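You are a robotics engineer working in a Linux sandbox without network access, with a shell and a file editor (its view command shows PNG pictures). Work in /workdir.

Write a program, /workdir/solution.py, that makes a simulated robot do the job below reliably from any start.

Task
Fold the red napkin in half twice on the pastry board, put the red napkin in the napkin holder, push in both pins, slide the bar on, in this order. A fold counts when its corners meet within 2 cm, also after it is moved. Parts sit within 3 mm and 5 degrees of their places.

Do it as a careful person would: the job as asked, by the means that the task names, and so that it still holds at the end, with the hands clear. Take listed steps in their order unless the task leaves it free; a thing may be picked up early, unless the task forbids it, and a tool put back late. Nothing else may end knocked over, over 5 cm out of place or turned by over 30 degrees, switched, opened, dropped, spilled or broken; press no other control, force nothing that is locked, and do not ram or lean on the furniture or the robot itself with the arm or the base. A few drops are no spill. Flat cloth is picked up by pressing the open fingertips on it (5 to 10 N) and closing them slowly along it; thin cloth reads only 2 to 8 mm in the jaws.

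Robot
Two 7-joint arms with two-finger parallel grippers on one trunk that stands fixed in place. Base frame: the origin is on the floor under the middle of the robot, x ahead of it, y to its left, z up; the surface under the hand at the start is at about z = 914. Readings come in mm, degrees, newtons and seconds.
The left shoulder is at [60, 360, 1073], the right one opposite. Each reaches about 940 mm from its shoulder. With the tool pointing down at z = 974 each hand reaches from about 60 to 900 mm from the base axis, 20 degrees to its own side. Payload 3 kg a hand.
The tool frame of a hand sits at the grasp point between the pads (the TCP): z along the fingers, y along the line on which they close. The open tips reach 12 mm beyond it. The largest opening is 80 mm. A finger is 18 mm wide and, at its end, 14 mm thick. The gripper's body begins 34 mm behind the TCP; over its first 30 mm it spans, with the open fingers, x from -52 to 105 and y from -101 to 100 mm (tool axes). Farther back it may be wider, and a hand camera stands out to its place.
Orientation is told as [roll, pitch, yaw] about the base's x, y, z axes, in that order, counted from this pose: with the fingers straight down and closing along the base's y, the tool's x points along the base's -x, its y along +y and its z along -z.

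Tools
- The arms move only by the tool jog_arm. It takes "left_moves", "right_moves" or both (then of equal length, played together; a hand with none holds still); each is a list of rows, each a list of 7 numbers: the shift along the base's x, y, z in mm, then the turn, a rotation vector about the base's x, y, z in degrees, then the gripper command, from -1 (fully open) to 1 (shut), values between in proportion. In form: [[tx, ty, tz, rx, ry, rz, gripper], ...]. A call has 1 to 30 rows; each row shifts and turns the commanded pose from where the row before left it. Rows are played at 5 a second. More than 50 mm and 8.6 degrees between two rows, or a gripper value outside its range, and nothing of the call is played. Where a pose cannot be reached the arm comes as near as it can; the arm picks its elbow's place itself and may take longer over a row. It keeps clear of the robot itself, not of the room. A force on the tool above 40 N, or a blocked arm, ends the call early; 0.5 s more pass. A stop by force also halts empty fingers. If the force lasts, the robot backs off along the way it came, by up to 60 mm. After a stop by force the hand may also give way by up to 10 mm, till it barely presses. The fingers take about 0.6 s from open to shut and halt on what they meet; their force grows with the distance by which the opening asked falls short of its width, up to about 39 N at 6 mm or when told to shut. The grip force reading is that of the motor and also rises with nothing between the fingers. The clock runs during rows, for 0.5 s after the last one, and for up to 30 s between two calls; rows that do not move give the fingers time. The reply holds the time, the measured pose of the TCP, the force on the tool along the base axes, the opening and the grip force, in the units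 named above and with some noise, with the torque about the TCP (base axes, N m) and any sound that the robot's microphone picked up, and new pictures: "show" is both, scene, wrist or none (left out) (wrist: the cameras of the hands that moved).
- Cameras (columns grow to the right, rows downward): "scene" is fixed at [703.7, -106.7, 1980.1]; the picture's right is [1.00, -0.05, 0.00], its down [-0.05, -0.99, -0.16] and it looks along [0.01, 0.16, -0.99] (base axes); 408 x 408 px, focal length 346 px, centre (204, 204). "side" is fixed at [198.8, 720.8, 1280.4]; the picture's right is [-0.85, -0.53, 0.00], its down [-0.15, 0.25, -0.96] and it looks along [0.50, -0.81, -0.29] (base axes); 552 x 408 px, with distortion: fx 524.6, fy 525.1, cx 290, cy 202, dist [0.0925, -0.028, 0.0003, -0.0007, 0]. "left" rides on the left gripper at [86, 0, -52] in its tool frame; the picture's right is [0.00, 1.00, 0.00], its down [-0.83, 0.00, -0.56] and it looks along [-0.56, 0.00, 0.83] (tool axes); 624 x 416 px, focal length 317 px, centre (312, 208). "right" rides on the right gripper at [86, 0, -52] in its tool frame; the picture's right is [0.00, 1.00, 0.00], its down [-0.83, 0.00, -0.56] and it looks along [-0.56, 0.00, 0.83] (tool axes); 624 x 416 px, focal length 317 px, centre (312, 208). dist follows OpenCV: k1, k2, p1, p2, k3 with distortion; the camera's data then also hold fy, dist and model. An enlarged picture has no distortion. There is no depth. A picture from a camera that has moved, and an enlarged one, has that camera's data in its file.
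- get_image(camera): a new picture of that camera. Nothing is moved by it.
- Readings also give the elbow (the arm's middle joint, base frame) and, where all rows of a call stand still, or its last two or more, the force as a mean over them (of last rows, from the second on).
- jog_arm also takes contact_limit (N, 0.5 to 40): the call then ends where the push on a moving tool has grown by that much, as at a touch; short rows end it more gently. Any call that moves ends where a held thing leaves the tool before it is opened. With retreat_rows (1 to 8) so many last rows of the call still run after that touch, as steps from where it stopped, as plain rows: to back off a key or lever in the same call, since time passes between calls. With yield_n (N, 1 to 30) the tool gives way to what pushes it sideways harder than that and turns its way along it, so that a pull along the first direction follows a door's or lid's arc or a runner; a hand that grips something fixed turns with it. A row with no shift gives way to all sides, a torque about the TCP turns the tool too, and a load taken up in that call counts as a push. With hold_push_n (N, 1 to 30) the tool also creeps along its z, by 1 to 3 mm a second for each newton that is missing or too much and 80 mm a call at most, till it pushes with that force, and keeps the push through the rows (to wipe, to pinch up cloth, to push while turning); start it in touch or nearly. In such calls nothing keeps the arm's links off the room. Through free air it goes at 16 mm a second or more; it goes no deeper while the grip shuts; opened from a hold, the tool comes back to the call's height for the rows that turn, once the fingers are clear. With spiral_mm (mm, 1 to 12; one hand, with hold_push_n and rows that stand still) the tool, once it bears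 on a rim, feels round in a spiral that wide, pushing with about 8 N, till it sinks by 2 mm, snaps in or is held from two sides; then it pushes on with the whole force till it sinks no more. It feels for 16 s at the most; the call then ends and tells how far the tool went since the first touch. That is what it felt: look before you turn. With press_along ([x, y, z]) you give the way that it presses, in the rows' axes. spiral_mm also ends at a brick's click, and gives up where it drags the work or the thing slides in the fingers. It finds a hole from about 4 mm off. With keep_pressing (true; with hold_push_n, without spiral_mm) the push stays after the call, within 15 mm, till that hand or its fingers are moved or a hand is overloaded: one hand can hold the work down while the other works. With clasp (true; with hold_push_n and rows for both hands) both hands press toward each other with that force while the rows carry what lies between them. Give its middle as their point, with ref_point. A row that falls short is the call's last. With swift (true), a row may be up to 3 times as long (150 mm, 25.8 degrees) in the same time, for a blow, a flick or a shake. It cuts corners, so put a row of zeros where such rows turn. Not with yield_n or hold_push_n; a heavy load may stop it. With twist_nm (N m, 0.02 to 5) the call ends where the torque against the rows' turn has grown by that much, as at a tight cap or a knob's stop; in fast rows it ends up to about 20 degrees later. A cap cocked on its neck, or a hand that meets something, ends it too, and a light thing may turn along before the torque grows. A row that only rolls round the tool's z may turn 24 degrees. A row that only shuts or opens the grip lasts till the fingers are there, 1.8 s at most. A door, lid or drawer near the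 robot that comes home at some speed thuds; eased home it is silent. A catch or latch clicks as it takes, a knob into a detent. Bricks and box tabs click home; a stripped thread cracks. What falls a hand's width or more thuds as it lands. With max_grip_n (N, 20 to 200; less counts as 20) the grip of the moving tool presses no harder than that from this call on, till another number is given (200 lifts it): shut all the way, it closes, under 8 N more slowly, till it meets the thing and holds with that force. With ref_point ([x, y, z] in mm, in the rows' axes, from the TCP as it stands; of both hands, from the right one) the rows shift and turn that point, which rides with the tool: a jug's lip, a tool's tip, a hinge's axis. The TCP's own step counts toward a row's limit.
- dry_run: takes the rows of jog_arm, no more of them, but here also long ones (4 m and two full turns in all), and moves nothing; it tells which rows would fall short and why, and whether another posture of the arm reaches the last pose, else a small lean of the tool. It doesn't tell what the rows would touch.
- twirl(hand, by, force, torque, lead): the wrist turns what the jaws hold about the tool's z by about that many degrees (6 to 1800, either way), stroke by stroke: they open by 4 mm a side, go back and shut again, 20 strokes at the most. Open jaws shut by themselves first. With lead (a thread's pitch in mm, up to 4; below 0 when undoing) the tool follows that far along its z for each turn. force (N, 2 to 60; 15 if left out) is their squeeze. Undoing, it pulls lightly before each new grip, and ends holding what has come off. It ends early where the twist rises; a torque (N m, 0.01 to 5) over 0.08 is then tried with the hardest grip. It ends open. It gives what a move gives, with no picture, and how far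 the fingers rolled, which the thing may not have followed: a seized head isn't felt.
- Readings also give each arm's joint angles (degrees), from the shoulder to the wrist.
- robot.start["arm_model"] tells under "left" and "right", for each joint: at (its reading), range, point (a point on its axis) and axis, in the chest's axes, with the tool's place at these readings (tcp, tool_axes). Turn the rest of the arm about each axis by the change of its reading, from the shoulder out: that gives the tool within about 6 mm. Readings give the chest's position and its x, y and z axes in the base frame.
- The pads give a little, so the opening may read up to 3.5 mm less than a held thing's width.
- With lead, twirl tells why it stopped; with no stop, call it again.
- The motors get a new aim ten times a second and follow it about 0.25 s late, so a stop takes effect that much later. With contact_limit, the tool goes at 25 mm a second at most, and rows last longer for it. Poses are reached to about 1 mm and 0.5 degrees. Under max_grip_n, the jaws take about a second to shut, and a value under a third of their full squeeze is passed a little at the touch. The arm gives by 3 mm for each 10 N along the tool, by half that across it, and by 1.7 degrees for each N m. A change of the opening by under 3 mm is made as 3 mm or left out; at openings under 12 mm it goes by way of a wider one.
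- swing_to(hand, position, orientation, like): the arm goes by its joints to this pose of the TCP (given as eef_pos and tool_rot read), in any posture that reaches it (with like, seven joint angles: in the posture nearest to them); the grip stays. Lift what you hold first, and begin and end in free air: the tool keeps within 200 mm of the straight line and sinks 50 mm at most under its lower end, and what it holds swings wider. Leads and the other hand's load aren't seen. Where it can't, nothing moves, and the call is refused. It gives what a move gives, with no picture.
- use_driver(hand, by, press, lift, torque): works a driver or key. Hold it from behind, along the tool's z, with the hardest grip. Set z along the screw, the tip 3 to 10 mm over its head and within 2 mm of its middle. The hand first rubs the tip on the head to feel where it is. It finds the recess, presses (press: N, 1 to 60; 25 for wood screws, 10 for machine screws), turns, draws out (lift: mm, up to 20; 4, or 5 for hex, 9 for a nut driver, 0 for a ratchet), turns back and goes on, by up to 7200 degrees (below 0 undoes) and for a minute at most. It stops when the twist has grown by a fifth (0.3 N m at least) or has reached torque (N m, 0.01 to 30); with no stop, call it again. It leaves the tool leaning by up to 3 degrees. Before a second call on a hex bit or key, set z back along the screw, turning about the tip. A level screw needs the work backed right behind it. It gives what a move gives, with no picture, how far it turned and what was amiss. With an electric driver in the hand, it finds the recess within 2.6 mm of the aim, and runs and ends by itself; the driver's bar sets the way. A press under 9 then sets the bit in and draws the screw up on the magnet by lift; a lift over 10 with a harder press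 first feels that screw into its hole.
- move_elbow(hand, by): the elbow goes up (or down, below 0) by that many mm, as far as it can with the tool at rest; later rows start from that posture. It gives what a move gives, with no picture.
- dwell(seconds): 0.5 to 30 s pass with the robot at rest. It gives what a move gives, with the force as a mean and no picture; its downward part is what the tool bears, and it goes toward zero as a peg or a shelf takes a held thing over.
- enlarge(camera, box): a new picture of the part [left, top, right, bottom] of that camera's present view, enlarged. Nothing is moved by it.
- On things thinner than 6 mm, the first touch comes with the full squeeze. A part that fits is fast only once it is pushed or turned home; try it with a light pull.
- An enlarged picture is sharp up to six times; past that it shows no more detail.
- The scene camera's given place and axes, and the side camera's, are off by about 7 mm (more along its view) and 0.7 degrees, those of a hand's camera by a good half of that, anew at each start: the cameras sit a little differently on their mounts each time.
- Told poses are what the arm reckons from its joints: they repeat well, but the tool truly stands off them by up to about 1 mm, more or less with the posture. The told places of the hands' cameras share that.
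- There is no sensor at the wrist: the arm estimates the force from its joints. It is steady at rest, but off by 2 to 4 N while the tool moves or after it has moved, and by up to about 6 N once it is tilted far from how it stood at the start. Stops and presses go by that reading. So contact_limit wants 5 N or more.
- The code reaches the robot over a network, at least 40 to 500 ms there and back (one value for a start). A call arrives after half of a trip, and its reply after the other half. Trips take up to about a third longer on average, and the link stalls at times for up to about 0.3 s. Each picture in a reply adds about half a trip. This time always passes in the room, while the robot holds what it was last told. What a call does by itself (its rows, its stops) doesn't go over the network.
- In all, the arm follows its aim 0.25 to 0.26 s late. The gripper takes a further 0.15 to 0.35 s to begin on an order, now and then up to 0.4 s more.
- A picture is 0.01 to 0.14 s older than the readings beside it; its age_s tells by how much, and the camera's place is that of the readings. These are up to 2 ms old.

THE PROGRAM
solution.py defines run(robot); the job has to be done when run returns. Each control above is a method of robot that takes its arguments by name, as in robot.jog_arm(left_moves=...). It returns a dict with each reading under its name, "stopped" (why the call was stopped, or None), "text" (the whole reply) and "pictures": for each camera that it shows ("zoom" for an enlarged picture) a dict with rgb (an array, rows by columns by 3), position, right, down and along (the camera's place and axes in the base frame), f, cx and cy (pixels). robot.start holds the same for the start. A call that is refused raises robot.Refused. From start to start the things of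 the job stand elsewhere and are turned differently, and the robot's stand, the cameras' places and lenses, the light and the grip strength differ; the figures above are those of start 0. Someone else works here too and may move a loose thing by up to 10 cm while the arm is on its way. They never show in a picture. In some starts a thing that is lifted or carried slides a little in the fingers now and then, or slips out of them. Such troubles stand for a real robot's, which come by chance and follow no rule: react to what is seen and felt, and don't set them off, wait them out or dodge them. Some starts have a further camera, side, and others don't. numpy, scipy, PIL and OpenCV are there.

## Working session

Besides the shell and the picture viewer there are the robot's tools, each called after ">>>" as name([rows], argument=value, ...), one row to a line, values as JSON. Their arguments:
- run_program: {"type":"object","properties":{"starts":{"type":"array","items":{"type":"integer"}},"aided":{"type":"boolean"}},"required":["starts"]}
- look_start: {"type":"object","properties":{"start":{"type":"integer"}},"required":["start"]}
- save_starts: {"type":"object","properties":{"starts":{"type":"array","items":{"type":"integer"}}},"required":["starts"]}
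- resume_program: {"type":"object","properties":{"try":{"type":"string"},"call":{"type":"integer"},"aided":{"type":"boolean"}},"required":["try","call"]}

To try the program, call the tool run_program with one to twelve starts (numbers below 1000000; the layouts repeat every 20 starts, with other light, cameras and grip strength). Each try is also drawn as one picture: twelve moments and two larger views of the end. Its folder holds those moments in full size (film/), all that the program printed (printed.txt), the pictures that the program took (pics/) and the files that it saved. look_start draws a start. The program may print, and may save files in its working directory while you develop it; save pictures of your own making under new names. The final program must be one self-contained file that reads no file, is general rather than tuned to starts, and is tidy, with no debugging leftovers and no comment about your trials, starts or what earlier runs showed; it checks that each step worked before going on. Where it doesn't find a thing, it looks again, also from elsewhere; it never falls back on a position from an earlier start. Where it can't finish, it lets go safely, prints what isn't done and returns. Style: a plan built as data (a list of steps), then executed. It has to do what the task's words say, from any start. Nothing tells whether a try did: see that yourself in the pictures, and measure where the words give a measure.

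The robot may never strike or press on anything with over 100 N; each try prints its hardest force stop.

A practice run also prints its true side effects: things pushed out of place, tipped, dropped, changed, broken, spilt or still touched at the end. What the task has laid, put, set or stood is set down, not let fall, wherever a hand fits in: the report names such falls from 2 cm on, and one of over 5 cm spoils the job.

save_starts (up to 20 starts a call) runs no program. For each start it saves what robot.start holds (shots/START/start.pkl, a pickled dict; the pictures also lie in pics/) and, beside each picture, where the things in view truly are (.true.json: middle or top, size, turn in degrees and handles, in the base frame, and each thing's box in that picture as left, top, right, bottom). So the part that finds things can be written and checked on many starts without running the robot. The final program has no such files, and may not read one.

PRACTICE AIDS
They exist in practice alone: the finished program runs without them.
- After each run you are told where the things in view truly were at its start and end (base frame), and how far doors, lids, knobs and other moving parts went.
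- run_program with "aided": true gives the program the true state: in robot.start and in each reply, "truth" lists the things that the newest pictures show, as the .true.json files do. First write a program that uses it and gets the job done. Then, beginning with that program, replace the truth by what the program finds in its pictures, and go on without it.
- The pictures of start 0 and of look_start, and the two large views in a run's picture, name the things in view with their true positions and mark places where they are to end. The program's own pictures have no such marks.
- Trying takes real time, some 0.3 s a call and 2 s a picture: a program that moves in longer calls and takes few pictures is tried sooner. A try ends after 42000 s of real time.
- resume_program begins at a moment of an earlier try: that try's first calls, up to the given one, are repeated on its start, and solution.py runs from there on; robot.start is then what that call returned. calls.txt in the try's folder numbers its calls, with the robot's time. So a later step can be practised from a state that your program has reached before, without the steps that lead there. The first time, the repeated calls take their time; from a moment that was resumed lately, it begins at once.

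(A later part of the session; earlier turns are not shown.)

>>> run_program(starts=[400,401,402,403,404,405,406,407,408,409,410,411], aided=false)

```text
start 400: the program ran to its end; ended at 287 s after 195 calls; force stops 0; side effects: none; picture: runs/075_start400/film.png
truly, at the start (base frame, mm): red napkin middle [755.0, 17.0, 927.0], its own corners [[606.0, 157.0, 915.0], [612.0, -124.0, 915.0], [905.0, -128.0, 927.0], [900.0, 166.0, 927.0]], 97% lying open; pastry board top [809.0, 14.0, 926.0], turned -89.0 degrees; napkin holder top [690.0, -300.0, 922.0], turned 0.0 degrees; weight bar middle [666.0, 314.0, 923.0], turned -3.0 degrees; brass pin middle [647.0, 370.0, 946.0], turned -92.0 degrees; brass pin middle [697.0, 368.0, 946.0], turned -92.0 degrees; bottle stopper middle [661.0, 253.0, 924.0], turned -174.0 degrees; pin block middle [672.0, 369.0, 924.0], turned -2.0 degrees; napkin holder middle [690.0, -300.0, 927.0], turned 0.0 degrees; pastry board middle [809.0, 14.0, 920.0], turned -89.0 degrees; towel drawer middle [737.0, 172.0, 787.0], slid to 0.0 (shut 0.0, open 380.0)
truly, at the end (base frame, mm): red napkin middle [692.0, -301.0, 924.0], its own corners [[760.0, -227.0, 925.0], [756.0, -228.0, 924.0], [763.0, -232.0, 923.0], [762.0, -228.0, 926.0]], 25% lying open; pastry board top [809.0, 12.0, 926.0], turned -89.0 degrees; napkin holder top [690.0, -300.0, 922.0], turned 0.0 degrees; weight bar middle [688.0, -301.0, 949.0], turned 0.0 degrees; brass pin middle [573.0, -301.0, 950.0], turned -104.0 degrees; brass pin middle [805.0, -300.0, 950.0], turned -104.0 degrees; pin block middle [672.0, 369.0, 924.0], turned -2.0 degrees; napkin holder middle [690.0, -300.0, 927.0], turned 0.0 degrees; bottle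 stopper middle [661.0, 253.0, 924.0], turned -174.0 degrees; cutlery drawer middle [736.0, -255.0, 786.0], slid to 0.0 (shut 0.0, open 380.0); towel drawer middle [737.0, 172.0, 787.0], slid to 0.0 (shut 0.0, open 380.0); wrap drawer middle [740.0, 527.0, 789.0], slid to 0.0 (shut 0.0, open 380.0); pastry board middle [809.0, 12.0, 920.0], turned -89.0 degrees; tea towel middle [960.0, 501.0, 917.0], its own corners [[793.0, 615.0, 915.0], [795.0, 611.0, 917.0], [802.0, 612.0, 918.0], [807.0, 612.0, 920.0]], 27% lying open
truly, parts that move: towel drawer slides from 0 (shut) to 380 (open) mm: 0 at the start, 0 to 0 on the way, 0 at the end; cutlery drawer slides from 0 (shut) to 380 (open) mm: 0 at the start, 0 to 0 on the way, 0 at the end; wrap drawer slides from 0 (shut) to 380 (open) mm: 0 at the start, 0 to 0 on the way, 0 at the end
Done.

start 401: the program ran to its end; ended at 650 s after 459 calls; force stops 0; side effects: none; picture: runs/075_start401/film.png
truly, at the start (base frame, mm): red napkin middle [717.0, -49.0, 925.0], its own corners [[574.0, 99.0, 915.0], [568.0, -184.0, 915.0], [860.0, -200.0, 927.0], [869.0, 93.0, 927.0]], 97% lying open; pastry board top [807.0, -32.0, 926.0], turned -87.0 degrees; napkin holder top [690.0, -350.0, 922.0], turned 0.0 degrees; weight bar middle [697.0, 271.0, 923.0], turned 7.0 degrees; brass pin middle [674.0, 372.0, 946.0], turned -110.0 degrees; brass pin middle [721.0, 354.0, 946.0], turned -110.0 degrees; bottle stopper middle [661.0, 204.0, 924.0], turned -174.0 degrees; pin block middle [697.0, 363.0, 924.0], turned -20.0 degrees; napkin holder middle [690.0, -350.0, 927.0], turned 0.0 degrees; pastry board middle [807.0, -32.0, 920.0], turned -87.0 degrees; towel drawer middle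 [737.0, 122.0, 787.0], slid to 0.0 (shut 0.0, open 380.0)
truly, at the end (base frame, mm): red napkin middle [692.0, -352.0, 924.0], its own corners [[762.0, -280.0, 925.0], [759.0, -281.0, 924.0], [765.0, -284.0, 923.0], [762.0, -279.0, 926.0]], 26% lying open; pastry board top [807.0, -32.0, 926.0], turned -87.0 degrees; napkin holder top [690.0, -350.0, 922.0], turned 0.0 degrees; weight bar middle [691.0, -351.0, 949.0], turned 0.0 degrees; brass pin middle [574.0, -350.0, 950.0], turned 75.0 degrees; brass pin middle [806.0, -350.0, 950.0], turned 15.0 degrees; napkin holder middle [690.0, -350.0, 927.0], turned 0.0 degrees; pin block middle [699.0, 363.0, 924.0], turned -20.0 degrees; bottle stopper middle [661.0, 204.0, 924.0], turned -174.0 degrees; pastry board middle [807.0, -32.0, 920.0], turned -87.0 degrees; tea towel middle [960.0, 452.0, 917.0], its own corners [[793.0, 566.0, 915.0], [795.0, 561.0, 917.0], [802.0, 562.0, 918.0], [806.0, 562.0, 920.0]], 27% lying open
truly, parts that move: towel drawer slides from 0 (shut) to 380 (open) mm: 0 at the start, 0 to 0 on the way, 0 at the end; cutlery drawer slides from 0 (shut) to 380 (open) mm: 0 at the start, 0 to 0 on the way, 0 at the end; wrap drawer slides from 0 (shut) to 380 (open) mm: 0 at the start, 0 to 0 on the way, 0 at the end
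put in the far pin: stopped in row 4 (left hand): the held thing left the tool; the commanded pose is now the measured one
put in the far pin: stopped in row 6 (right hand): the held thing left the tool; the commanded pose is now the measured one
put in the near pin: stopped in row 9 (right hand): the held thing left the tool; the commanded pose is now the measured one
put in the near pin: stopped in row 1 (right hand): the held thing left the tool; the commanded pose is now the measured one
put in the near pin: stopped in row 6 (right hand): the held thing left the tool; the commanded pose is now the measured one
put in the near pin: stopped in row 2 (right hand): the held thing left the tool; the commanded pose is now the measured one
put in the near pin: stopped in row 1 (right hand): the held thing left the tool; the commanded pose is now the measured one
Done.

start 402: the program ran to its end; ended at 329 s after 188 calls; force stops 0; side effects: none; picture: runs/075_start402/film.png
truly, at the start (base frame, mm): red napkin middle [750.0, 35.0, 927.0], its own corners [[593.0, 166.0, 915.0], [612.0, -114.0, 927.0], [908.0, -100.0, 927.0], [887.0, 192.0, 926.0]], 97% lying open; pastry board top [792.0, 6.0, 926.0], turned -91.0 degrees; napkin holder top [690.0, -300.0, 922.0], turned 0.0 degrees; weight bar middle [700.0, 311.0, 923.0], turned 5.0 degrees; brass pin middle [704.0, 397.0, 946.0], turned -71.0 degrees; brass pin middle [752.0, 414.0, 946.0], turned -71.0 degrees; bottle stopper middle [661.0, 254.0, 924.0], turned -174.0 degrees; pin block middle [728.0, 405.0, 924.0], turned 19.0 degrees; napkin holder middle [690.0, -300.0, 927.0], turned 0.0 degrees
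truly, at the end (base frame, mm): red napkin middle [692.0, -302.0, 924.0], its own corners [[764.0, -231.0, 925.0], [761.0, -233.0, 924.0], [766.0, -236.0, 923.0], [765.0, -231.0, 926.0]], 25% lying open; pastry board top [792.0, 6.0, 926.0], turned -91.0 degrees; napkin holder top [690.0, -300.0, 922.0], turned 0.0 degrees; weight bar middle [688.0, -299.0, 949.0], turned 0.0 degrees; brass pin middle [805.0, -299.0, 950.0], turned -75.0 degrees; brass pin middle [573.0, -300.0, 950.0], turned -75.0 degrees; napkin holder middle [690.0, -300.0, 927.0], turned 0.0 degrees; bottle stopper middle [661.0, 254.0, 924.0], turned -174.0 degrees; pin block middle [730.0, 405.0, 924.0], turned 19.0 degrees; cutlery drawer middle [736.0, -255.0, 786.0], slid to 0.0 (shut 0.0, open 380.0); towel drawer middle [737.0, 172.0, 787.0], slid to 0.0 (shut 0.0, open 380.0); wrap drawer middle [740.0, 527.0, 789.0], slid to 0.0 (shut 0.0, open 380.0); pastry board middle [792.0, 6.0, 920.0], turned -91.0 degrees; tea towel middle [960.0, 502.0, 917.0], its own corners [[793.0, 616.0, 915.0], [795.0, 611.0, 917.0], [802.0, 612.0, 918.0], [806.0, 612.0, 920.0]], 27% lying open
truly, parts that move: cutlery drawer slides from 0 (shut) to 380 (open) mm: 0 at the start, 0 to 0 on the way, 0 at the end; towel drawer slides from 0 (shut) to 380 (open) mm: 0 at the start, 0 to 0 on the way, 0 at the end; wrap drawer slides from 0 (shut) to 380 (open) mm: 0 at the start, 0 to 0 on the way, 0 at the end
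Done.

start 403: the program ran to its end; ended at 623 s after 447 calls; force stops 1, the hardest at 40 N; side effects: none; picture: runs/075_start403/film.png
truly, at the start (base frame, mm): red napkin middle [757.0, 26.0, 928.0], its own corners [[609.0, 171.0, 927.0], [607.0, -110.0, 927.0], [902.0, -123.0, 927.0], [907.0, 171.0, 927.0]], 98% lying open; pastry board top [743.0, 17.0, 926.0], turned -89.0 degrees; napkin holder top [690.0, -300.0, 922.0], turned 0.0 degrees; weight bar middle [683.0, 328.0, 923.0], turned -3.0 degrees; brass pin middle [636.0, 402.0, 946.0], turned -103.0 degrees; brass pin middle [685.0, 391.0, 946.0], turned -103.0 degrees; bottle stopper middle [661.0, 253.0, 924.0], turned -174.0 degrees; pin block middle [661.0, 397.0, 924.0], turned -13.0 degrees; napkin holder middle [690.0, -300.0, 927.0], turned 0.0 degrees; pastry board middle [743.0, 17.0, 920.0], turned -89.0 degrees
truly, at the end (base frame, mm): red napkin middle [695.0, -304.0, 924.0], its own corners [[768.0, -234.0, 925.0], [765.0, -235.0, 924.0], [769.0, -237.0, 923.0], [767.0, -233.0, 926.0]], 27% lying open; pastry board top [742.0, 12.0, 926.0], turned -89.0 degrees; napkin holder top [691.0, -301.0, 922.0], turned 0.0 degrees; weight bar middle [692.0, -301.0, 949.0], turned 0.0 degrees; brass pin middle [575.0, -301.0, 950.0], turned -105.0 degrees; brass pin middle [807.0, -302.0, 950.0], turned -104.0 degrees; pin block middle [661.0, 397.0, 924.0], turned -12.0 degrees; napkin holder middle [691.0, -301.0, 927.0], turned 0.0 degrees; bottle stopper middle [659.0, 258.0, 924.0], turned -179.0 degrees; cutlery drawer middle [736.0, -255.0, 786.0], slid to 0.0 (shut 0.0, open 380.0); towel drawer middle [737.0, 172.0, 787.0], slid to 0.0 (shut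 0.0, open 380.0); wrap drawer middle [740.0, 527.0, 789.0], slid to 0.0 (shut 0.0, open 380.0); pastry board middle [742.0, 12.0, 920.0], turned -89.0 degrees; tea towel middle [960.0, 501.0, 917.0], its own corners [[793.0, 615.0, 915.0], [795.0, 611.0, 917.0], [802.0, 612.0, 918.0], [807.0, 612.0, 920.0]], 27% lying open
truly, parts that move: cutlery drawer slides from 0 (shut) to 380 (open) mm: 0 at the start, 0 to 0 on the way, 0 at the end; towel drawer slides from 0 (shut) to 380 (open) mm: 0 at the start, 0 to 0 on the way, 0 at the end; wrap drawer slides from 0 (shut) to 380 (open) mm: 0 at the start, 0 to 0 on the way, 0 at the end
put in the near pin: stopped in row 3 (right hand): the held thing left the tool; the commanded pose is now the measured one
slide the bar on: stopped in row 6 (left hand): the held thing left the tool; the commanded pose is now the measured one
slide the bar on: a hand fell short of its goal
slide the bar on: stopped in row 1 (left hand): the force on the tool passed its limit at 40 N (the readings are from after the stop); the commanded pose is now the measured one
slide the bar on: stopped in row 7 (left hand): the held thing left the tool; the commanded pose is now the measured one
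slide the bar on: the part is not in the right hand
Done.

start 404: the program ran to its end; ended at 277 s after 188 calls; force stops 0; side effects: none; picture: runs/075_start404/film.png
truly, at the start (base frame, mm): red napkin middle [714.0, 8.0, 928.0], its own corners [[561.0, 148.0, 927.0], [568.0, -133.0, 927.0], [864.0, -136.0, 926.0], [859.0, 158.0, 927.0]], 98% lying open; pastry board top [716.0, 43.0, 926.0], turned -91.0 degrees; napkin holder top [690.0, -300.0, 922.0], turned 0.0 degrees; weight bar middle [689.0, 304.0, 923.0], turned 2.0 degrees; brass pin middle [613.0, 409.0, 946.0], turned -127.0 degrees; brass pin middle [654.0, 379.0, 946.0], turned -127.0 degrees; napkin holder middle [690.0, -300.0, 927.0], turned 0.0 degrees; pastry board middle [716.0, 43.0, 920.0], turned -91.0 degrees; pin block middle [634.0, 394.0, 924.0], turned -37.0 degrees; bottle stopper middle [661.0, 253.0, 924.0], turned -174.0 degrees; cutlery drawer middle [736.0, -255.0, 786.0], slid to 0.0 (shut 0.0, open 380.0)
truly, at the end (base frame, mm): red napkin middle [692.0, -304.0, 924.0], its own corners [[764.0, -233.0, 925.0], [760.0, -234.0, 924.0], [764.0, -236.0, 923.0], [764.0, -232.0, 926.0]], 26% lying open; pastry board top [716.0, 42.0, 926.0], turned -91.0 degrees; napkin holder top [690.0, -301.0, 922.0], turned 0.0 degrees; weight bar middle [690.0, -302.0, 949.0], turned 0.0 degrees; brass pin middle [574.0, -301.0, 950.0], turned -135.0 degrees; brass pin middle [806.0, -301.0, 950.0], turned -132.0 degrees; pin block middle [634.0, 394.0, 924.0], turned -37.0 degrees; napkin holder middle [690.0, -301.0, 927.0], turned 0.0 degrees; bottle stopper middle [661.0, 253.0, 924.0], turned -174.0 degrees; cutlery drawer middle [736.0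, -255.0, 786.0], slid to 0.0 (shut 0.0, open 380.0); pastry board middle [716.0, 42.0, 920.0], turned -91.0 degrees; towel drawer middle [737.0, 172.0, 787.0], slid to 0.0 (shut 0.0, open 380.0); wrap drawer middle [740.0, 527.0, 789.0], slid to 0.0 (shut 0.0, open 380.0); tea towel middle [960.0, 501.0, 917.0], its own corners [[793.0, 615.0, 915.0], [795.0, 611.0, 917.0], [802.0, 612.0, 918.0], [807.0, 612.0, 920.0]], 27% lying open
truly, parts that move: cutlery drawer slides from 0 (shut) to 380 (open) mm: 0 at the start, 0 to 0 on the way, 0 at the end; towel drawer slides from 0 (shut) to 380 (open) mm: 0 at the start, 0 to 0 on the way, 0 at the end; wrap drawer slides from 0 (shut) to 380 (open) mm: 0 at the start, 0 to 0 on the way, 0 at the end
Done.

start 405: the program ran to its end; ended at 385 s after 225 calls; force stops 0; side effects: none; picture: runs/075_start405/film.png
truly, at the start (base frame, mm): red napkin middle [722.0, 29.0, 928.0], its own corners [[573.0, 172.0, 927.0], [573.0, -108.0, 927.0], [869.0, -119.0, 927.0], [871.0, 175.0, 927.0]], 96% lying open; pastry board top [730.0, 24.0, 926.0], turned -93.0 degrees; napkin holder top [690.0, -300.0, 922.0], turned 0.0 degrees; weight bar middle [722.0, 313.0, 923.0], turned 5.0 degrees; brass pin middle [602.0, 401.0, 946.0], turned -60.0 degrees; brass pin middle [646.0, 426.0, 946.0], turned -60.0 degrees; bottle stopper middle [661.0, 253.0, 924.0], turned -174.0 degrees; napkin holder middle [690.0, -300.0, 927.0], turned 0.0 degrees; pin block middle [624.0, 414.0, 924.0], turned 30.0 degrees; pastry board middle [730.0, 24.0, 920.0], turned -93.0 degrees
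truly, at the end (base frame, mm): red napkin middle [688.0, -299.0, 924.0], its own corners [[759.0, -227.0, 925.0], [755.0, -228.0, 924.0], [760.0, -230.0, 923.0], [759.0, -227.0, 926.0]], 26% lying open; pastry board top [730.0, 22.0, 926.0], turned -93.0 degrees; napkin holder top [688.0, -298.0, 922.0], turned 0.0 degrees; weight bar middle [688.0, -299.0, 949.0], turned 0.0 degrees; brass pin middle [804.0, -298.0, 950.0], turned -65.0 degrees; brass pin middle [572.0, -298.0, 950.0], turned -58.0 degrees; pin block middle [620.0, 413.0, 924.0], turned 30.0 degrees; napkin holder middle [688.0, -298.0, 927.0], turned 0.0 degrees; bottle stopper middle [661.0, 253.0, 924.0], turned -174.0 degrees; cutlery drawer middle [736.0, -255.0, 786.0], slid to 0.0 (shut 0.0, open 380.0); pastry board middle [730.0, 22.0, 920.0], turned -93.0 degrees; tea towel middle [960.0, 501.0, 917.0], its own corners [[793.0, 615.0, 915.0], [795.0, 611.0, 917.0], [802.0, 612.0, 918.0], [807.0, 612.0, 920.0]], 27% lying open
truly, parts that move: cutlery drawer slides from 0 (shut) to 380 (open) mm: 0 at the start, 0 to 0 on the way, 0 at the end; towel drawer slides from 0 (shut) to 380 (open) mm: 0 at the start, 0 to 0 on the way, 0 at the end; wrap drawer slides from 0 (shut) to 380 (open) mm: 0 at the start, 0 to 0 on the way, 0 at the end
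slide the bar on: the bar has been moved
Done.

start 406: the program ran to its end; ended at 310 s after 188 calls; force stops 0; side effects: none; picture: runs/075_start406/film.png
truly, at the start (base frame, mm): red napkin middle [724.0, -9.0, 926.0], its own corners [[575.0, 132.0, 915.0], [580.0, -149.0, 915.0], [873.0, -154.0, 927.0], [870.0, 140.0, 927.0]], 97% lying open; pastry board top [807.0, -38.0, 926.0], turned -90.0 degrees; napkin holder top [690.0, -350.0, 922.0], turned 0.0 degrees; weight bar middle [669.0, 257.0, 923.0], turned 4.0 degrees; brass pin middle [705.0, 327.0, 946.0], turned -57.0 degrees; brass pin middle [747.0, 355.0, 946.0], turned -57.0 degrees; napkin holder middle [690.0, -350.0, 927.0], turned 0.0 degrees; bottle stopper middle [661.0, 204.0, 924.0], turned -174.0 degrees; pastry board middle [807.0, -38.0, 920.0], turned -90.0 degrees; pin block middle [726.0, 341.0, 924.0], turned 33.0 degrees; cutlery drawer middle [736.0, -305.0, 786.0], slid to 0.0 (shut 0.0, open 380.0)
truly, at the end (base frame, mm): red napkin middle [692.0, -350.0, 924.0], its own corners [[763.0, -279.0, 925.0], [760.0, -280.0, 924.0], [765.0, -283.0, 923.0], [763.0, -278.0, 926.0]], 25% lying open; pastry board top [807.0, -39.0, 926.0], turned -90.0 degrees; napkin holder top [690.0, -350.0, 922.0], turned 0.0 degrees; weight bar middle [689.0, -351.0, 949.0], turned 0.0 degrees; brass pin middle [806.0, -350.0, 950.0], turned -54.0 degrees; brass pin middle [574.0, -351.0, 950.0], turned -53.0 degrees; napkin holder middle [690.0, -350.0, 927.0], turned 0.0 degrees; pin block middle [726.0, 341.0, 924.0], turned 33.0 degrees; bottle stopper middle [661.0, 204.0, 924.0], turned -174.0 degrees; cutlery drawer middle [736.0, -305.0, 786.0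], slid to 0.0 (shut 0.0, open 380.0); wrap drawer middle [740.0, 477.0, 789.0], slid to 0.0 (shut 0.0, open 380.0); towel drawer middle [737.0, 122.0, 787.0], slid to 0.0 (shut 0.0, open 380.0); pastry board middle [807.0, -39.0, 920.0], turned -90.0 degrees; tea towel middle [960.0, 452.0, 917.0], its own corners [[793.0, 566.0, 915.0], [795.0, 561.0, 917.0], [802.0, 562.0, 918.0], [806.0, 562.0, 920.0]], 27% lying open
truly, parts that move: cutlery drawer slides from 0 (shut) to 380 (open) mm: 0 at the start, 0 to 0 on the way, 0 at the end; towel drawer slides from 0 (shut) to 380 (open) mm: 0 at the start, 0 to 0 on the way, 0 at the end; wrap drawer slides from 0 (shut) to 380 (open) mm: 0 at the start, 0 to 0 on the way, 0 at the end
Done.

start 407: the program ran to its end; ended at 403 s after 218 calls; force stops 0; side effects: none; picture: runs/075_start407/film.png
truly, at the start (base frame, mm): red napkin middle [752.0, -31.0, 927.0], its own corners [[602.0, 110.0, 920.0], [606.0, -171.0, 927.0], [902.0, -176.0, 927.0], [898.0, 118.0, 927.0]], 98% lying open; pastry board top [784.0, -22.0, 926.0], turned -93.0 degrees; napkin holder top [690.0, -350.0, 922.0], turned 0.0 degrees; weight bar middle [572.0, 313.0, 923.0], turned 88.0 degrees; brass pin middle [673.0, 274.0, 946.0], turned -74.0 degrees; brass pin middle [721.0, 288.0, 946.0], turned -74.0 degrees; pin block middle [697.0, 281.0, 924.0], turned 16.0 degrees; bottle stopper middle [661.0, 203.0, 924.0], turned -174.0 degrees; napkin holder middle [690.0, -350.0, 927.0], turned 0.0 degrees; wrap drawer middle [740.0, 477.0, 789.0], slid to 0.0 (shut 0.0, open 380.0); pastry board middle [784.0, -22.0, 920.0], turned -93.0 degrees; towel drawer middle [737.0, 122.0, 787.0], slid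 to 0.0 (shut 0.0, open 380.0); tea towel middle [960.0, 451.0, 917.0], its own corners [[793.0, 565.0, 915.0], [795.0, 561.0, 917.0], [802.0, 562.0, 918.0], [807.0, 562.0, 920.0]], 27% lying open
truly, at the end (base frame, mm): red napkin middle [693.0, -350.0, 924.0], its own corners [[762.0, -278.0, 925.0], [759.0, -279.0, 924.0], [766.0, -282.0, 923.0], [762.0, -277.0, 926.0]], 25% lying open; pastry board top [784.0, -22.0, 926.0], turned -93.0 degrees; napkin holder top [690.0, -350.0, 922.0], turned 0.0 degrees; weight bar middle [690.0, -350.0, 949.0], turned -179.0 degrees; brass pin middle [806.0, -351.0, 950.0], turned -75.0 degrees; brass pin middle [574.0, -350.0, 950.0], turned -75.0 degrees; napkin holder middle [690.0, -350.0, 927.0], turned 0.0 degrees; pin block middle [700.0, 281.0, 924.0], turned 15.0 degrees; bottle stopper middle [661.0, 203.0, 924.0], turned -174.0 degrees; cutlery drawer middle [736.0, -305.0, 786.0], slid to 0.0 (shut 0.0, open 380.0); wrap drawer middle [740.0, 477.0, 789.0], slid to 0.0 (shut 0.0, open 380.0); towel drawer middle [737.0, 122.0, 787.0], slid to 0.0 (shut 0.0, open 380.0); pastry board middle [784.0, -22.0, 920.0], turned -93.0 degrees; tea towel middle [960.0, 451.0, 917.0], its own corners [[793.0, 565.0, 915.0], [795.0, 561.0, 917.0], [802.0, 562.0, 918.0], [807.0, 562.0, 920.0]], 27% lying open
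truly, parts that move: wrap drawer slides from 0 (shut) to 380 (open) mm: 0 at the start, 0 to 0 on the way, 0 at the end; towel drawer slides from 0 (shut) to 380 (open) mm: 0 at the start, 0 to 0 on the way, 0 at the end; cutlery drawer slides from 0 (shut) to 380 (open) mm: 0 at the start, 0 to 0 on the way, 0 at the end
put in the far pin: stopped in row 9 (left hand): the held thing left the tool; the commanded pose is now the measured one
Done.

start 408: the program ran to its end; ended at 461 s after 244 calls; force stops 0; side effects: none; picture: runs/075_start408/film.png
truly, at the start (base frame, mm): red napkin middle [757.0, 6.0, 927.0], its own corners [[610.0, 152.0, 927.0], [606.0, -129.0, 924.0], [901.0, -144.0, 927.0], [908.0, 149.0, 927.0]], 98% lying open; pastry board top [794.0, 11.0, 926.0], turned -88.0 degrees; napkin holder top [690.0, -300.0, 922.0], turned 0.0 degrees; weight bar middle [708.0, 317.0, 923.0], turned 4.0 degrees; brass pin middle [576.0, 423.0, 946.0], turned -117.0 degrees; brass pin middle [621.0, 401.0, 946.0], turned -117.0 degrees; bottle stopper middle [661.0, 253.0, 924.0], turned -174.0 degrees; napkin holder middle [690.0, -300.0, 927.0], turned 0.0 degrees; pin block middle [598.0, 412.0, 924.0], turned -27.0 degrees; pastry board middle [794.0, 11.0, 920.0], turned -88.0 degrees
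truly, at the end (base frame, mm): red napkin middle [693.0, -304.0, 924.0], its own corners [[762.0, -231.0, 925.0], [758.0, -232.0, 924.0], [764.0, -236.0, 923.0], [763.0, -231.0, 926.0]], 26% lying open; pastry board top [794.0, 9.0, 926.0], turned -88.0 degrees; napkin holder top [691.0, -303.0, 922.0], turned 0.0 degrees; weight bar middle [690.0, -304.0, 949.0], turned 0.0 degrees; brass pin middle [575.0, -304.0, 950.0], turned -74.0 degrees; brass pin middle [807.0, -303.0, 950.0], turned -104.0 degrees; pin block middle [596.0, 412.0, 924.0], turned -27.0 degrees; napkin holder middle [691.0, -303.0, 927.0], turned 0.0 degrees; bottle stopper middle [661.0, 253.0, 924.0], turned -174.0 degrees; cutlery drawer middle [736.0, -255.0, 786.0], slid to 0.0 (shut 0.0, open 380.0); towel drawer middle [737.0, 172.0, 787.0], slid to 0.0 (shut 0.0, open 380.0); pastry board middle [794.0, 9.0, 920.0], turned -88.0 degrees; tea towel middle [960.0, 501.0, 917.0], its own corners [[793.0, 615.0, 915.0], [795.0, 611.0, 917.0], [802.0, 612.0, 918.0], [807.0, 612.0, 920.0]], 27% lying open
truly, parts that move: cutlery drawer slides from 0 (shut) to 380 (open) mm: 0 at the start, 0 to 0 on the way, 0 at the end; towel drawer slides from 0 (shut) to 380 (open) mm: 0 at the start, 0 to 0 on the way, 0 at the end; wrap drawer slides from 0 (shut) to 380 (open) mm: 0 at the start, 0 to 0 on the way, 0 at the end
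put in the near pin: stopped in row 3 (right hand): the held thing left the tool; the commanded pose is now the measured one
slide the bar on: stopped in row 3 (left hand): the held thing left the tool; the commanded pose is now the measured one
Done.

start 409: the program ran to its end; ended at 296 s after 190 calls; force stops 0; side effects: none; picture: runs/075_start409/film.png
truly, at the start (base frame, mm): red napkin middle [746.0, 9.0, 928.0], its own corners [[603.0, 159.0, 927.0], [591.0, -122.0, 927.0], [887.0, -144.0, 927.0], [901.0, 149.0, 926.0]], 98% lying open; pastry board top [714.0, 13.0, 926.0], turned -91.0 degrees; napkin holder top [690.0, -300.0, 922.0], turned 0.0 degrees; weight bar middle [822.0, 307.0, 923.0], turned 4.0 degrees; brass pin middle [677.0, 406.0, 946.0], turned -117.0 degrees; brass pin middle [722.0, 383.0, 946.0], turned -117.0 degrees; napkin holder middle [690.0, -300.0, 927.0], turned 0.0 degrees; bottle stopper middle [661.0, 253.0, 924.0], turned -174.0 degrees; pin block middle [699.0, 394.0, 924.0], turned -27.0 degrees; pastry board middle [714.0, 13.0, 920.0], turned -91.0 degrees; cutlery drawer middle [736.0, -255.0, 786.0], slid to 0.0 (shut 0.0, open 380.0)
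truly, at the end (base frame, mm): red napkin middle [693.0, -304.0, 924.0], its own corners [[764.0, -233.0, 925.0], [763.0, -235.0, 924.0], [767.0, -238.0, 923.0], [764.0, -233.0, 926.0]], 26% lying open; pastry board top [714.0, 12.0, 926.0], turned -91.0 degrees; napkin holder top [689.0, -300.0, 922.0], turned 0.0 degrees; weight bar middle [688.0, -301.0, 949.0], turned 0.0 degrees; brass pin middle [573.0, -300.0, 950.0], turned -117.0 degrees; brass pin middle [805.0, -300.0, 950.0], turned -118.0 degrees; napkin holder middle [689.0, -300.0, 927.0], turned 0.0 degrees; bottle stopper middle [661.0, 253.0, 924.0], turned -174.0 degrees; pin block middle [699.0, 394.0, 924.0], turned -27.0 degrees; cutlery drawer middle [736.0, -255.0, 786.0], slid to 0.0 (shut 0.0, open 380.0); towel drawer middle [737.0, 172.0, 787.0], slid to 0.0 (shut 0.0, open 380.0); pastry board middle [714.0, 12.0, 920.0], turned -91.0 degrees; wrap drawer middle [740.0, 527.0, 789.0], slid to 0.0 (shut 0.0, open 380.0); tea towel middle [960.0, 501.0, 917.0], its own corners [[793.0, 615.0, 915.0], [795.0, 611.0, 917.0], [802.0, 612.0, 918.0], [807.0, 612.0, 920.0]], 27% lying open
truly, parts that move: cutlery drawer slides from 0 (shut) to 380 (open) mm: 0 at the start, 0 to 0 on the way, 0 at the end; towel drawer slides from 0 (shut) to 380 (open) mm: 0 at the start, 0 to 0 on the way, 0 at the end; wrap drawer slides from 0 (shut) to 380 (open) mm: 0 at the start, 0 to 0 on the way, 0 at the end
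Done.

start 410: the program ran to its end; ended at 374 s after 247 calls; force stops 0; side effects: none; picture: runs/075_start410/film.png
truly, at the start (base frame, mm): red napkin middle [727.0, 42.0, 928.0], its own corners [[573.0, 180.0, 927.0], [582.0, -100.0, 927.0], [879.0, -101.0, 927.0], [871.0, 193.0, 927.0]], 98% lying open; pastry board top [730.0, 16.0, 926.0], turned -88.0 degrees; napkin holder top [690.0, -300.0, 922.0], turned 0.0 degrees; weight bar middle [750.0, 328.0, 923.0], turned 0.0 degrees; brass pin middle [622.0, 393.0, 946.0], turned -83.0 degrees; brass pin middle [672.0, 399.0, 946.0], turned -83.0 degrees; bottle stopper middle [661.0, 253.0, 924.0], turned -174.0 degrees; napkin holder middle [690.0, -300.0, 927.0], turned 0.0 degrees; pin block middle [647.0, 396.0, 924.0], turned 7.0 degrees; pastry board middle [730.0, 16.0, 920.0], turned -88.0 degrees
truly, at the end (base frame, mm): red napkin middle [692.0, -304.0, 924.0], its own corners [[764.0, -233.0, 925.0], [761.0, -235.0, 924.0], [765.0, -237.0, 923.0], [764.0, -233.0, 926.0]], 26% lying open; pastry board top [730.0, 16.0, 926.0], turned -88.0 degrees; napkin holder top [690.0, -300.0, 922.0], turned 0.0 degrees; weight bar middle [690.0, -301.0, 949.0], turned 0.0 degrees; brass pin middle [806.0, -300.0, 950.0], turned -45.0 degrees; brass pin middle [574.0, -300.0, 950.0], turned -75.0 degrees; pin block middle [649.0, 396.0, 924.0], turned 7.0 degrees; napkin holder middle [690.0, -300.0, 927.0], turned 0.0 degrees; bottle stopper middle [661.0, 253.0, 924.0], turned -174.0 degrees; cutlery drawer middle [736.0, -255.0, 786.0], slid to 0.0 (shut 0.0, open 380.0); towel drawer middle [737.0, 172.0, 787.0], slid to 0.0 (shut 0.0, open 380.0); pastry board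 middle [730.0, 16.0, 920.0], turned -88.0 degrees; wrap drawer middle [740.0, 527.0, 789.0], slid to 0.0 (shut 0.0, open 380.0); tea towel middle [960.0, 501.0, 917.0], its own corners [[793.0, 615.0, 915.0], [795.0, 611.0, 917.0], [802.0, 612.0, 918.0], [807.0, 612.0, 920.0]], 27% lying open
truly, parts that move: cutlery drawer slides from 0 (shut) to 380 (open) mm: 0 at the start, 0 to 0 on the way, 0 at the end; towel drawer slides from 0 (shut) to 380 (open) mm: 0 at the start, 0 to 0 on the way, 0 at the end; wrap drawer slides from 0 (shut) to 380 (open) mm: 0 at the start, 0 to 0 on the way, 0 at the end
put in the far pin: stopped in row 13 (left hand): the held thing left the tool; the commanded pose is now the measured one
put in the far pin: stopped in row 3 (right hand): the held thing left the tool; the commanded pose is now the measured one
Done.

start 411: the program ran to its end; ended at 381 s after 191 calls; force stops 0; side effects: none; picture: runs/075_start411/film.png
truly, at the start (base frame, mm): red napkin middle [728.0, 9.0, 928.0], its own corners [[563.0, 133.0, 927.0], [597.0, -145.0, 927.0], [892.0, -119.0, 927.0], [858.0, 172.0, 927.0]], 98% lying open; pastry board top [736.0, 26.0, 926.0], turned -88.0 degrees; napkin holder top [690.0, -300.0, 922.0], turned 0.0 degrees; weight bar middle [727.0, 319.0, 923.0], turned 6.0 degrees; brass pin middle [599.0, 405.0, 946.0], turned -109.0 degrees; brass pin middle [646.0, 389.0, 946.0], turned -109.0 degrees; napkin holder middle [690.0, -300.0, 927.0], turned 0.0 degrees; bottle stopper middle [661.0, 254.0, 924.0], turned -174.0 degrees; pin block middle [623.0, 397.0, 924.0], turned -19.0 degrees; pastry board middle [736.0, 26.0, 920.0], turned -88.0 degrees
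truly, at the end (base frame, mm): red napkin middle [692.0, -302.0, 924.0], its own corners [[763.0, -231.0, 925.0], [760.0, -232.0, 924.0], [764.0, -235.0, 923.0], [762.0, -230.0, 926.0]], 26% lying open; pastry board top [736.0, 25.0, 926.0], turned -88.0 degrees; napkin holder top [690.0, -300.0, 922.0], turned 0.0 degrees; weight bar middle [692.0, -299.0, 949.0], turned 0.0 degrees; brass pin middle [575.0, -300.0, 950.0], turned -105.0 degrees; brass pin middle [807.0, -300.0, 950.0], turned -105.0 degrees; pin block middle [624.0, 397.0, 924.0], turned -19.0 degrees; napkin holder middle [690.0, -300.0, 927.0], turned 0.0 degrees; bottle stopper middle [661.0, 254.0, 924.0], turned -174.0 degrees; cutlery drawer middle [736.0, -255.0, 786.0], slid to 0.0 (shut 0.0, open 380.0); towel drawer middle [737.0, 172.0, 787.0], slid to 0.0 (shut 0.0, open 380.0); pastry board middle [736.0, 25.0, 920.0], turned -88.0 degrees; wrap drawer middle [740.0, 527.0, 789.0], slid to 0.0 (shut 0.0, open 380.0); tea towel middle [960.0, 502.0, 917.0], its own corners [[793.0, 616.0, 915.0], [795.0, 611.0, 917.0], [802.0, 612.0, 918.0], [806.0, 612.0, 920.0]], 27% lying open
truly, parts that move: cutlery drawer slides from 0 (shut) to 380 (open) mm: 0 at the start, 0 to 0 on the way, 0 at the end; towel drawer slides from 0 (shut) to 380 (open) mm: 0 at the start, 0 to 0 on the way, 0 at the end; wrap drawer slides from 0 (shut) to 380 (open) mm: 0 at the start, 0 to 0 on the way, 0 at the end
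Done.
```

View /workdir/runs/075_start403/film.png

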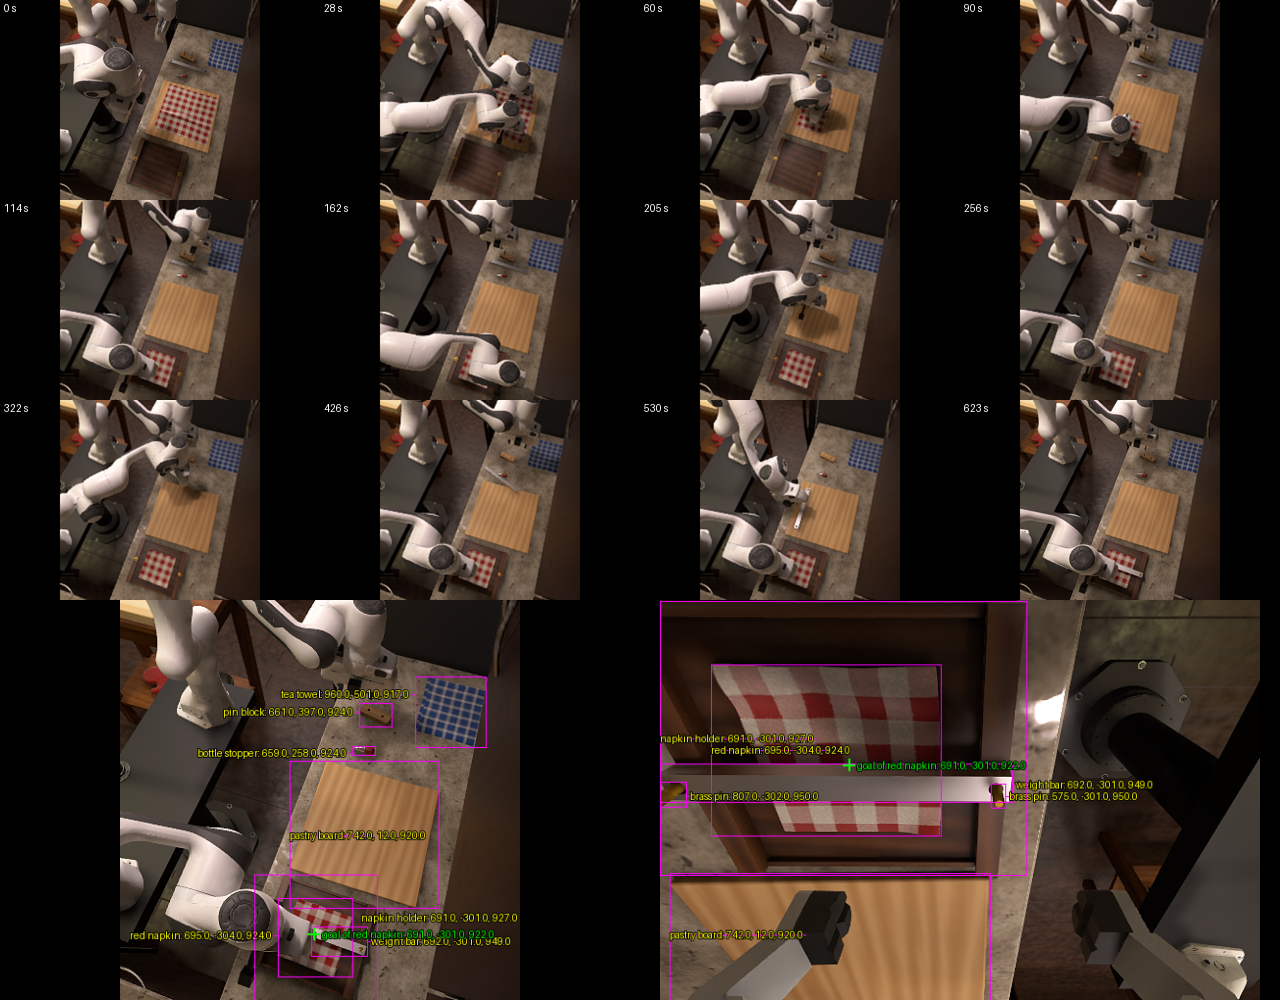

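```bash
cd /workdir && cp solution.py solution_075.py && cp -r src src_v12 && ls runs/075_start403 runs/075_start403/film; head -5 runs/075_start403/calls.txt | cut -c1-300; grep -n -i -E "left the tool|passed its limit|out of reach|short" runs/075_start403/calls.txt | cut -c1-250
```

```text
runs/075_start403:
calls.txt
film
film.png
pics
printed.txt
solution.py

runs/075_start403/film:
00_0s.png
01_28s.png
02_60s.png
03_90s.png
04_114s.png
05_162s.png
06_205s.png
07_256s.png
08_322s.png
09_426s.png
10_530s.png
11_623s.png
1 1.5 s jog_arm
2 1.6 s get_image
3 1.7 s get_image
4 4.0 s jog_arm
5 4.0 s get_image
```

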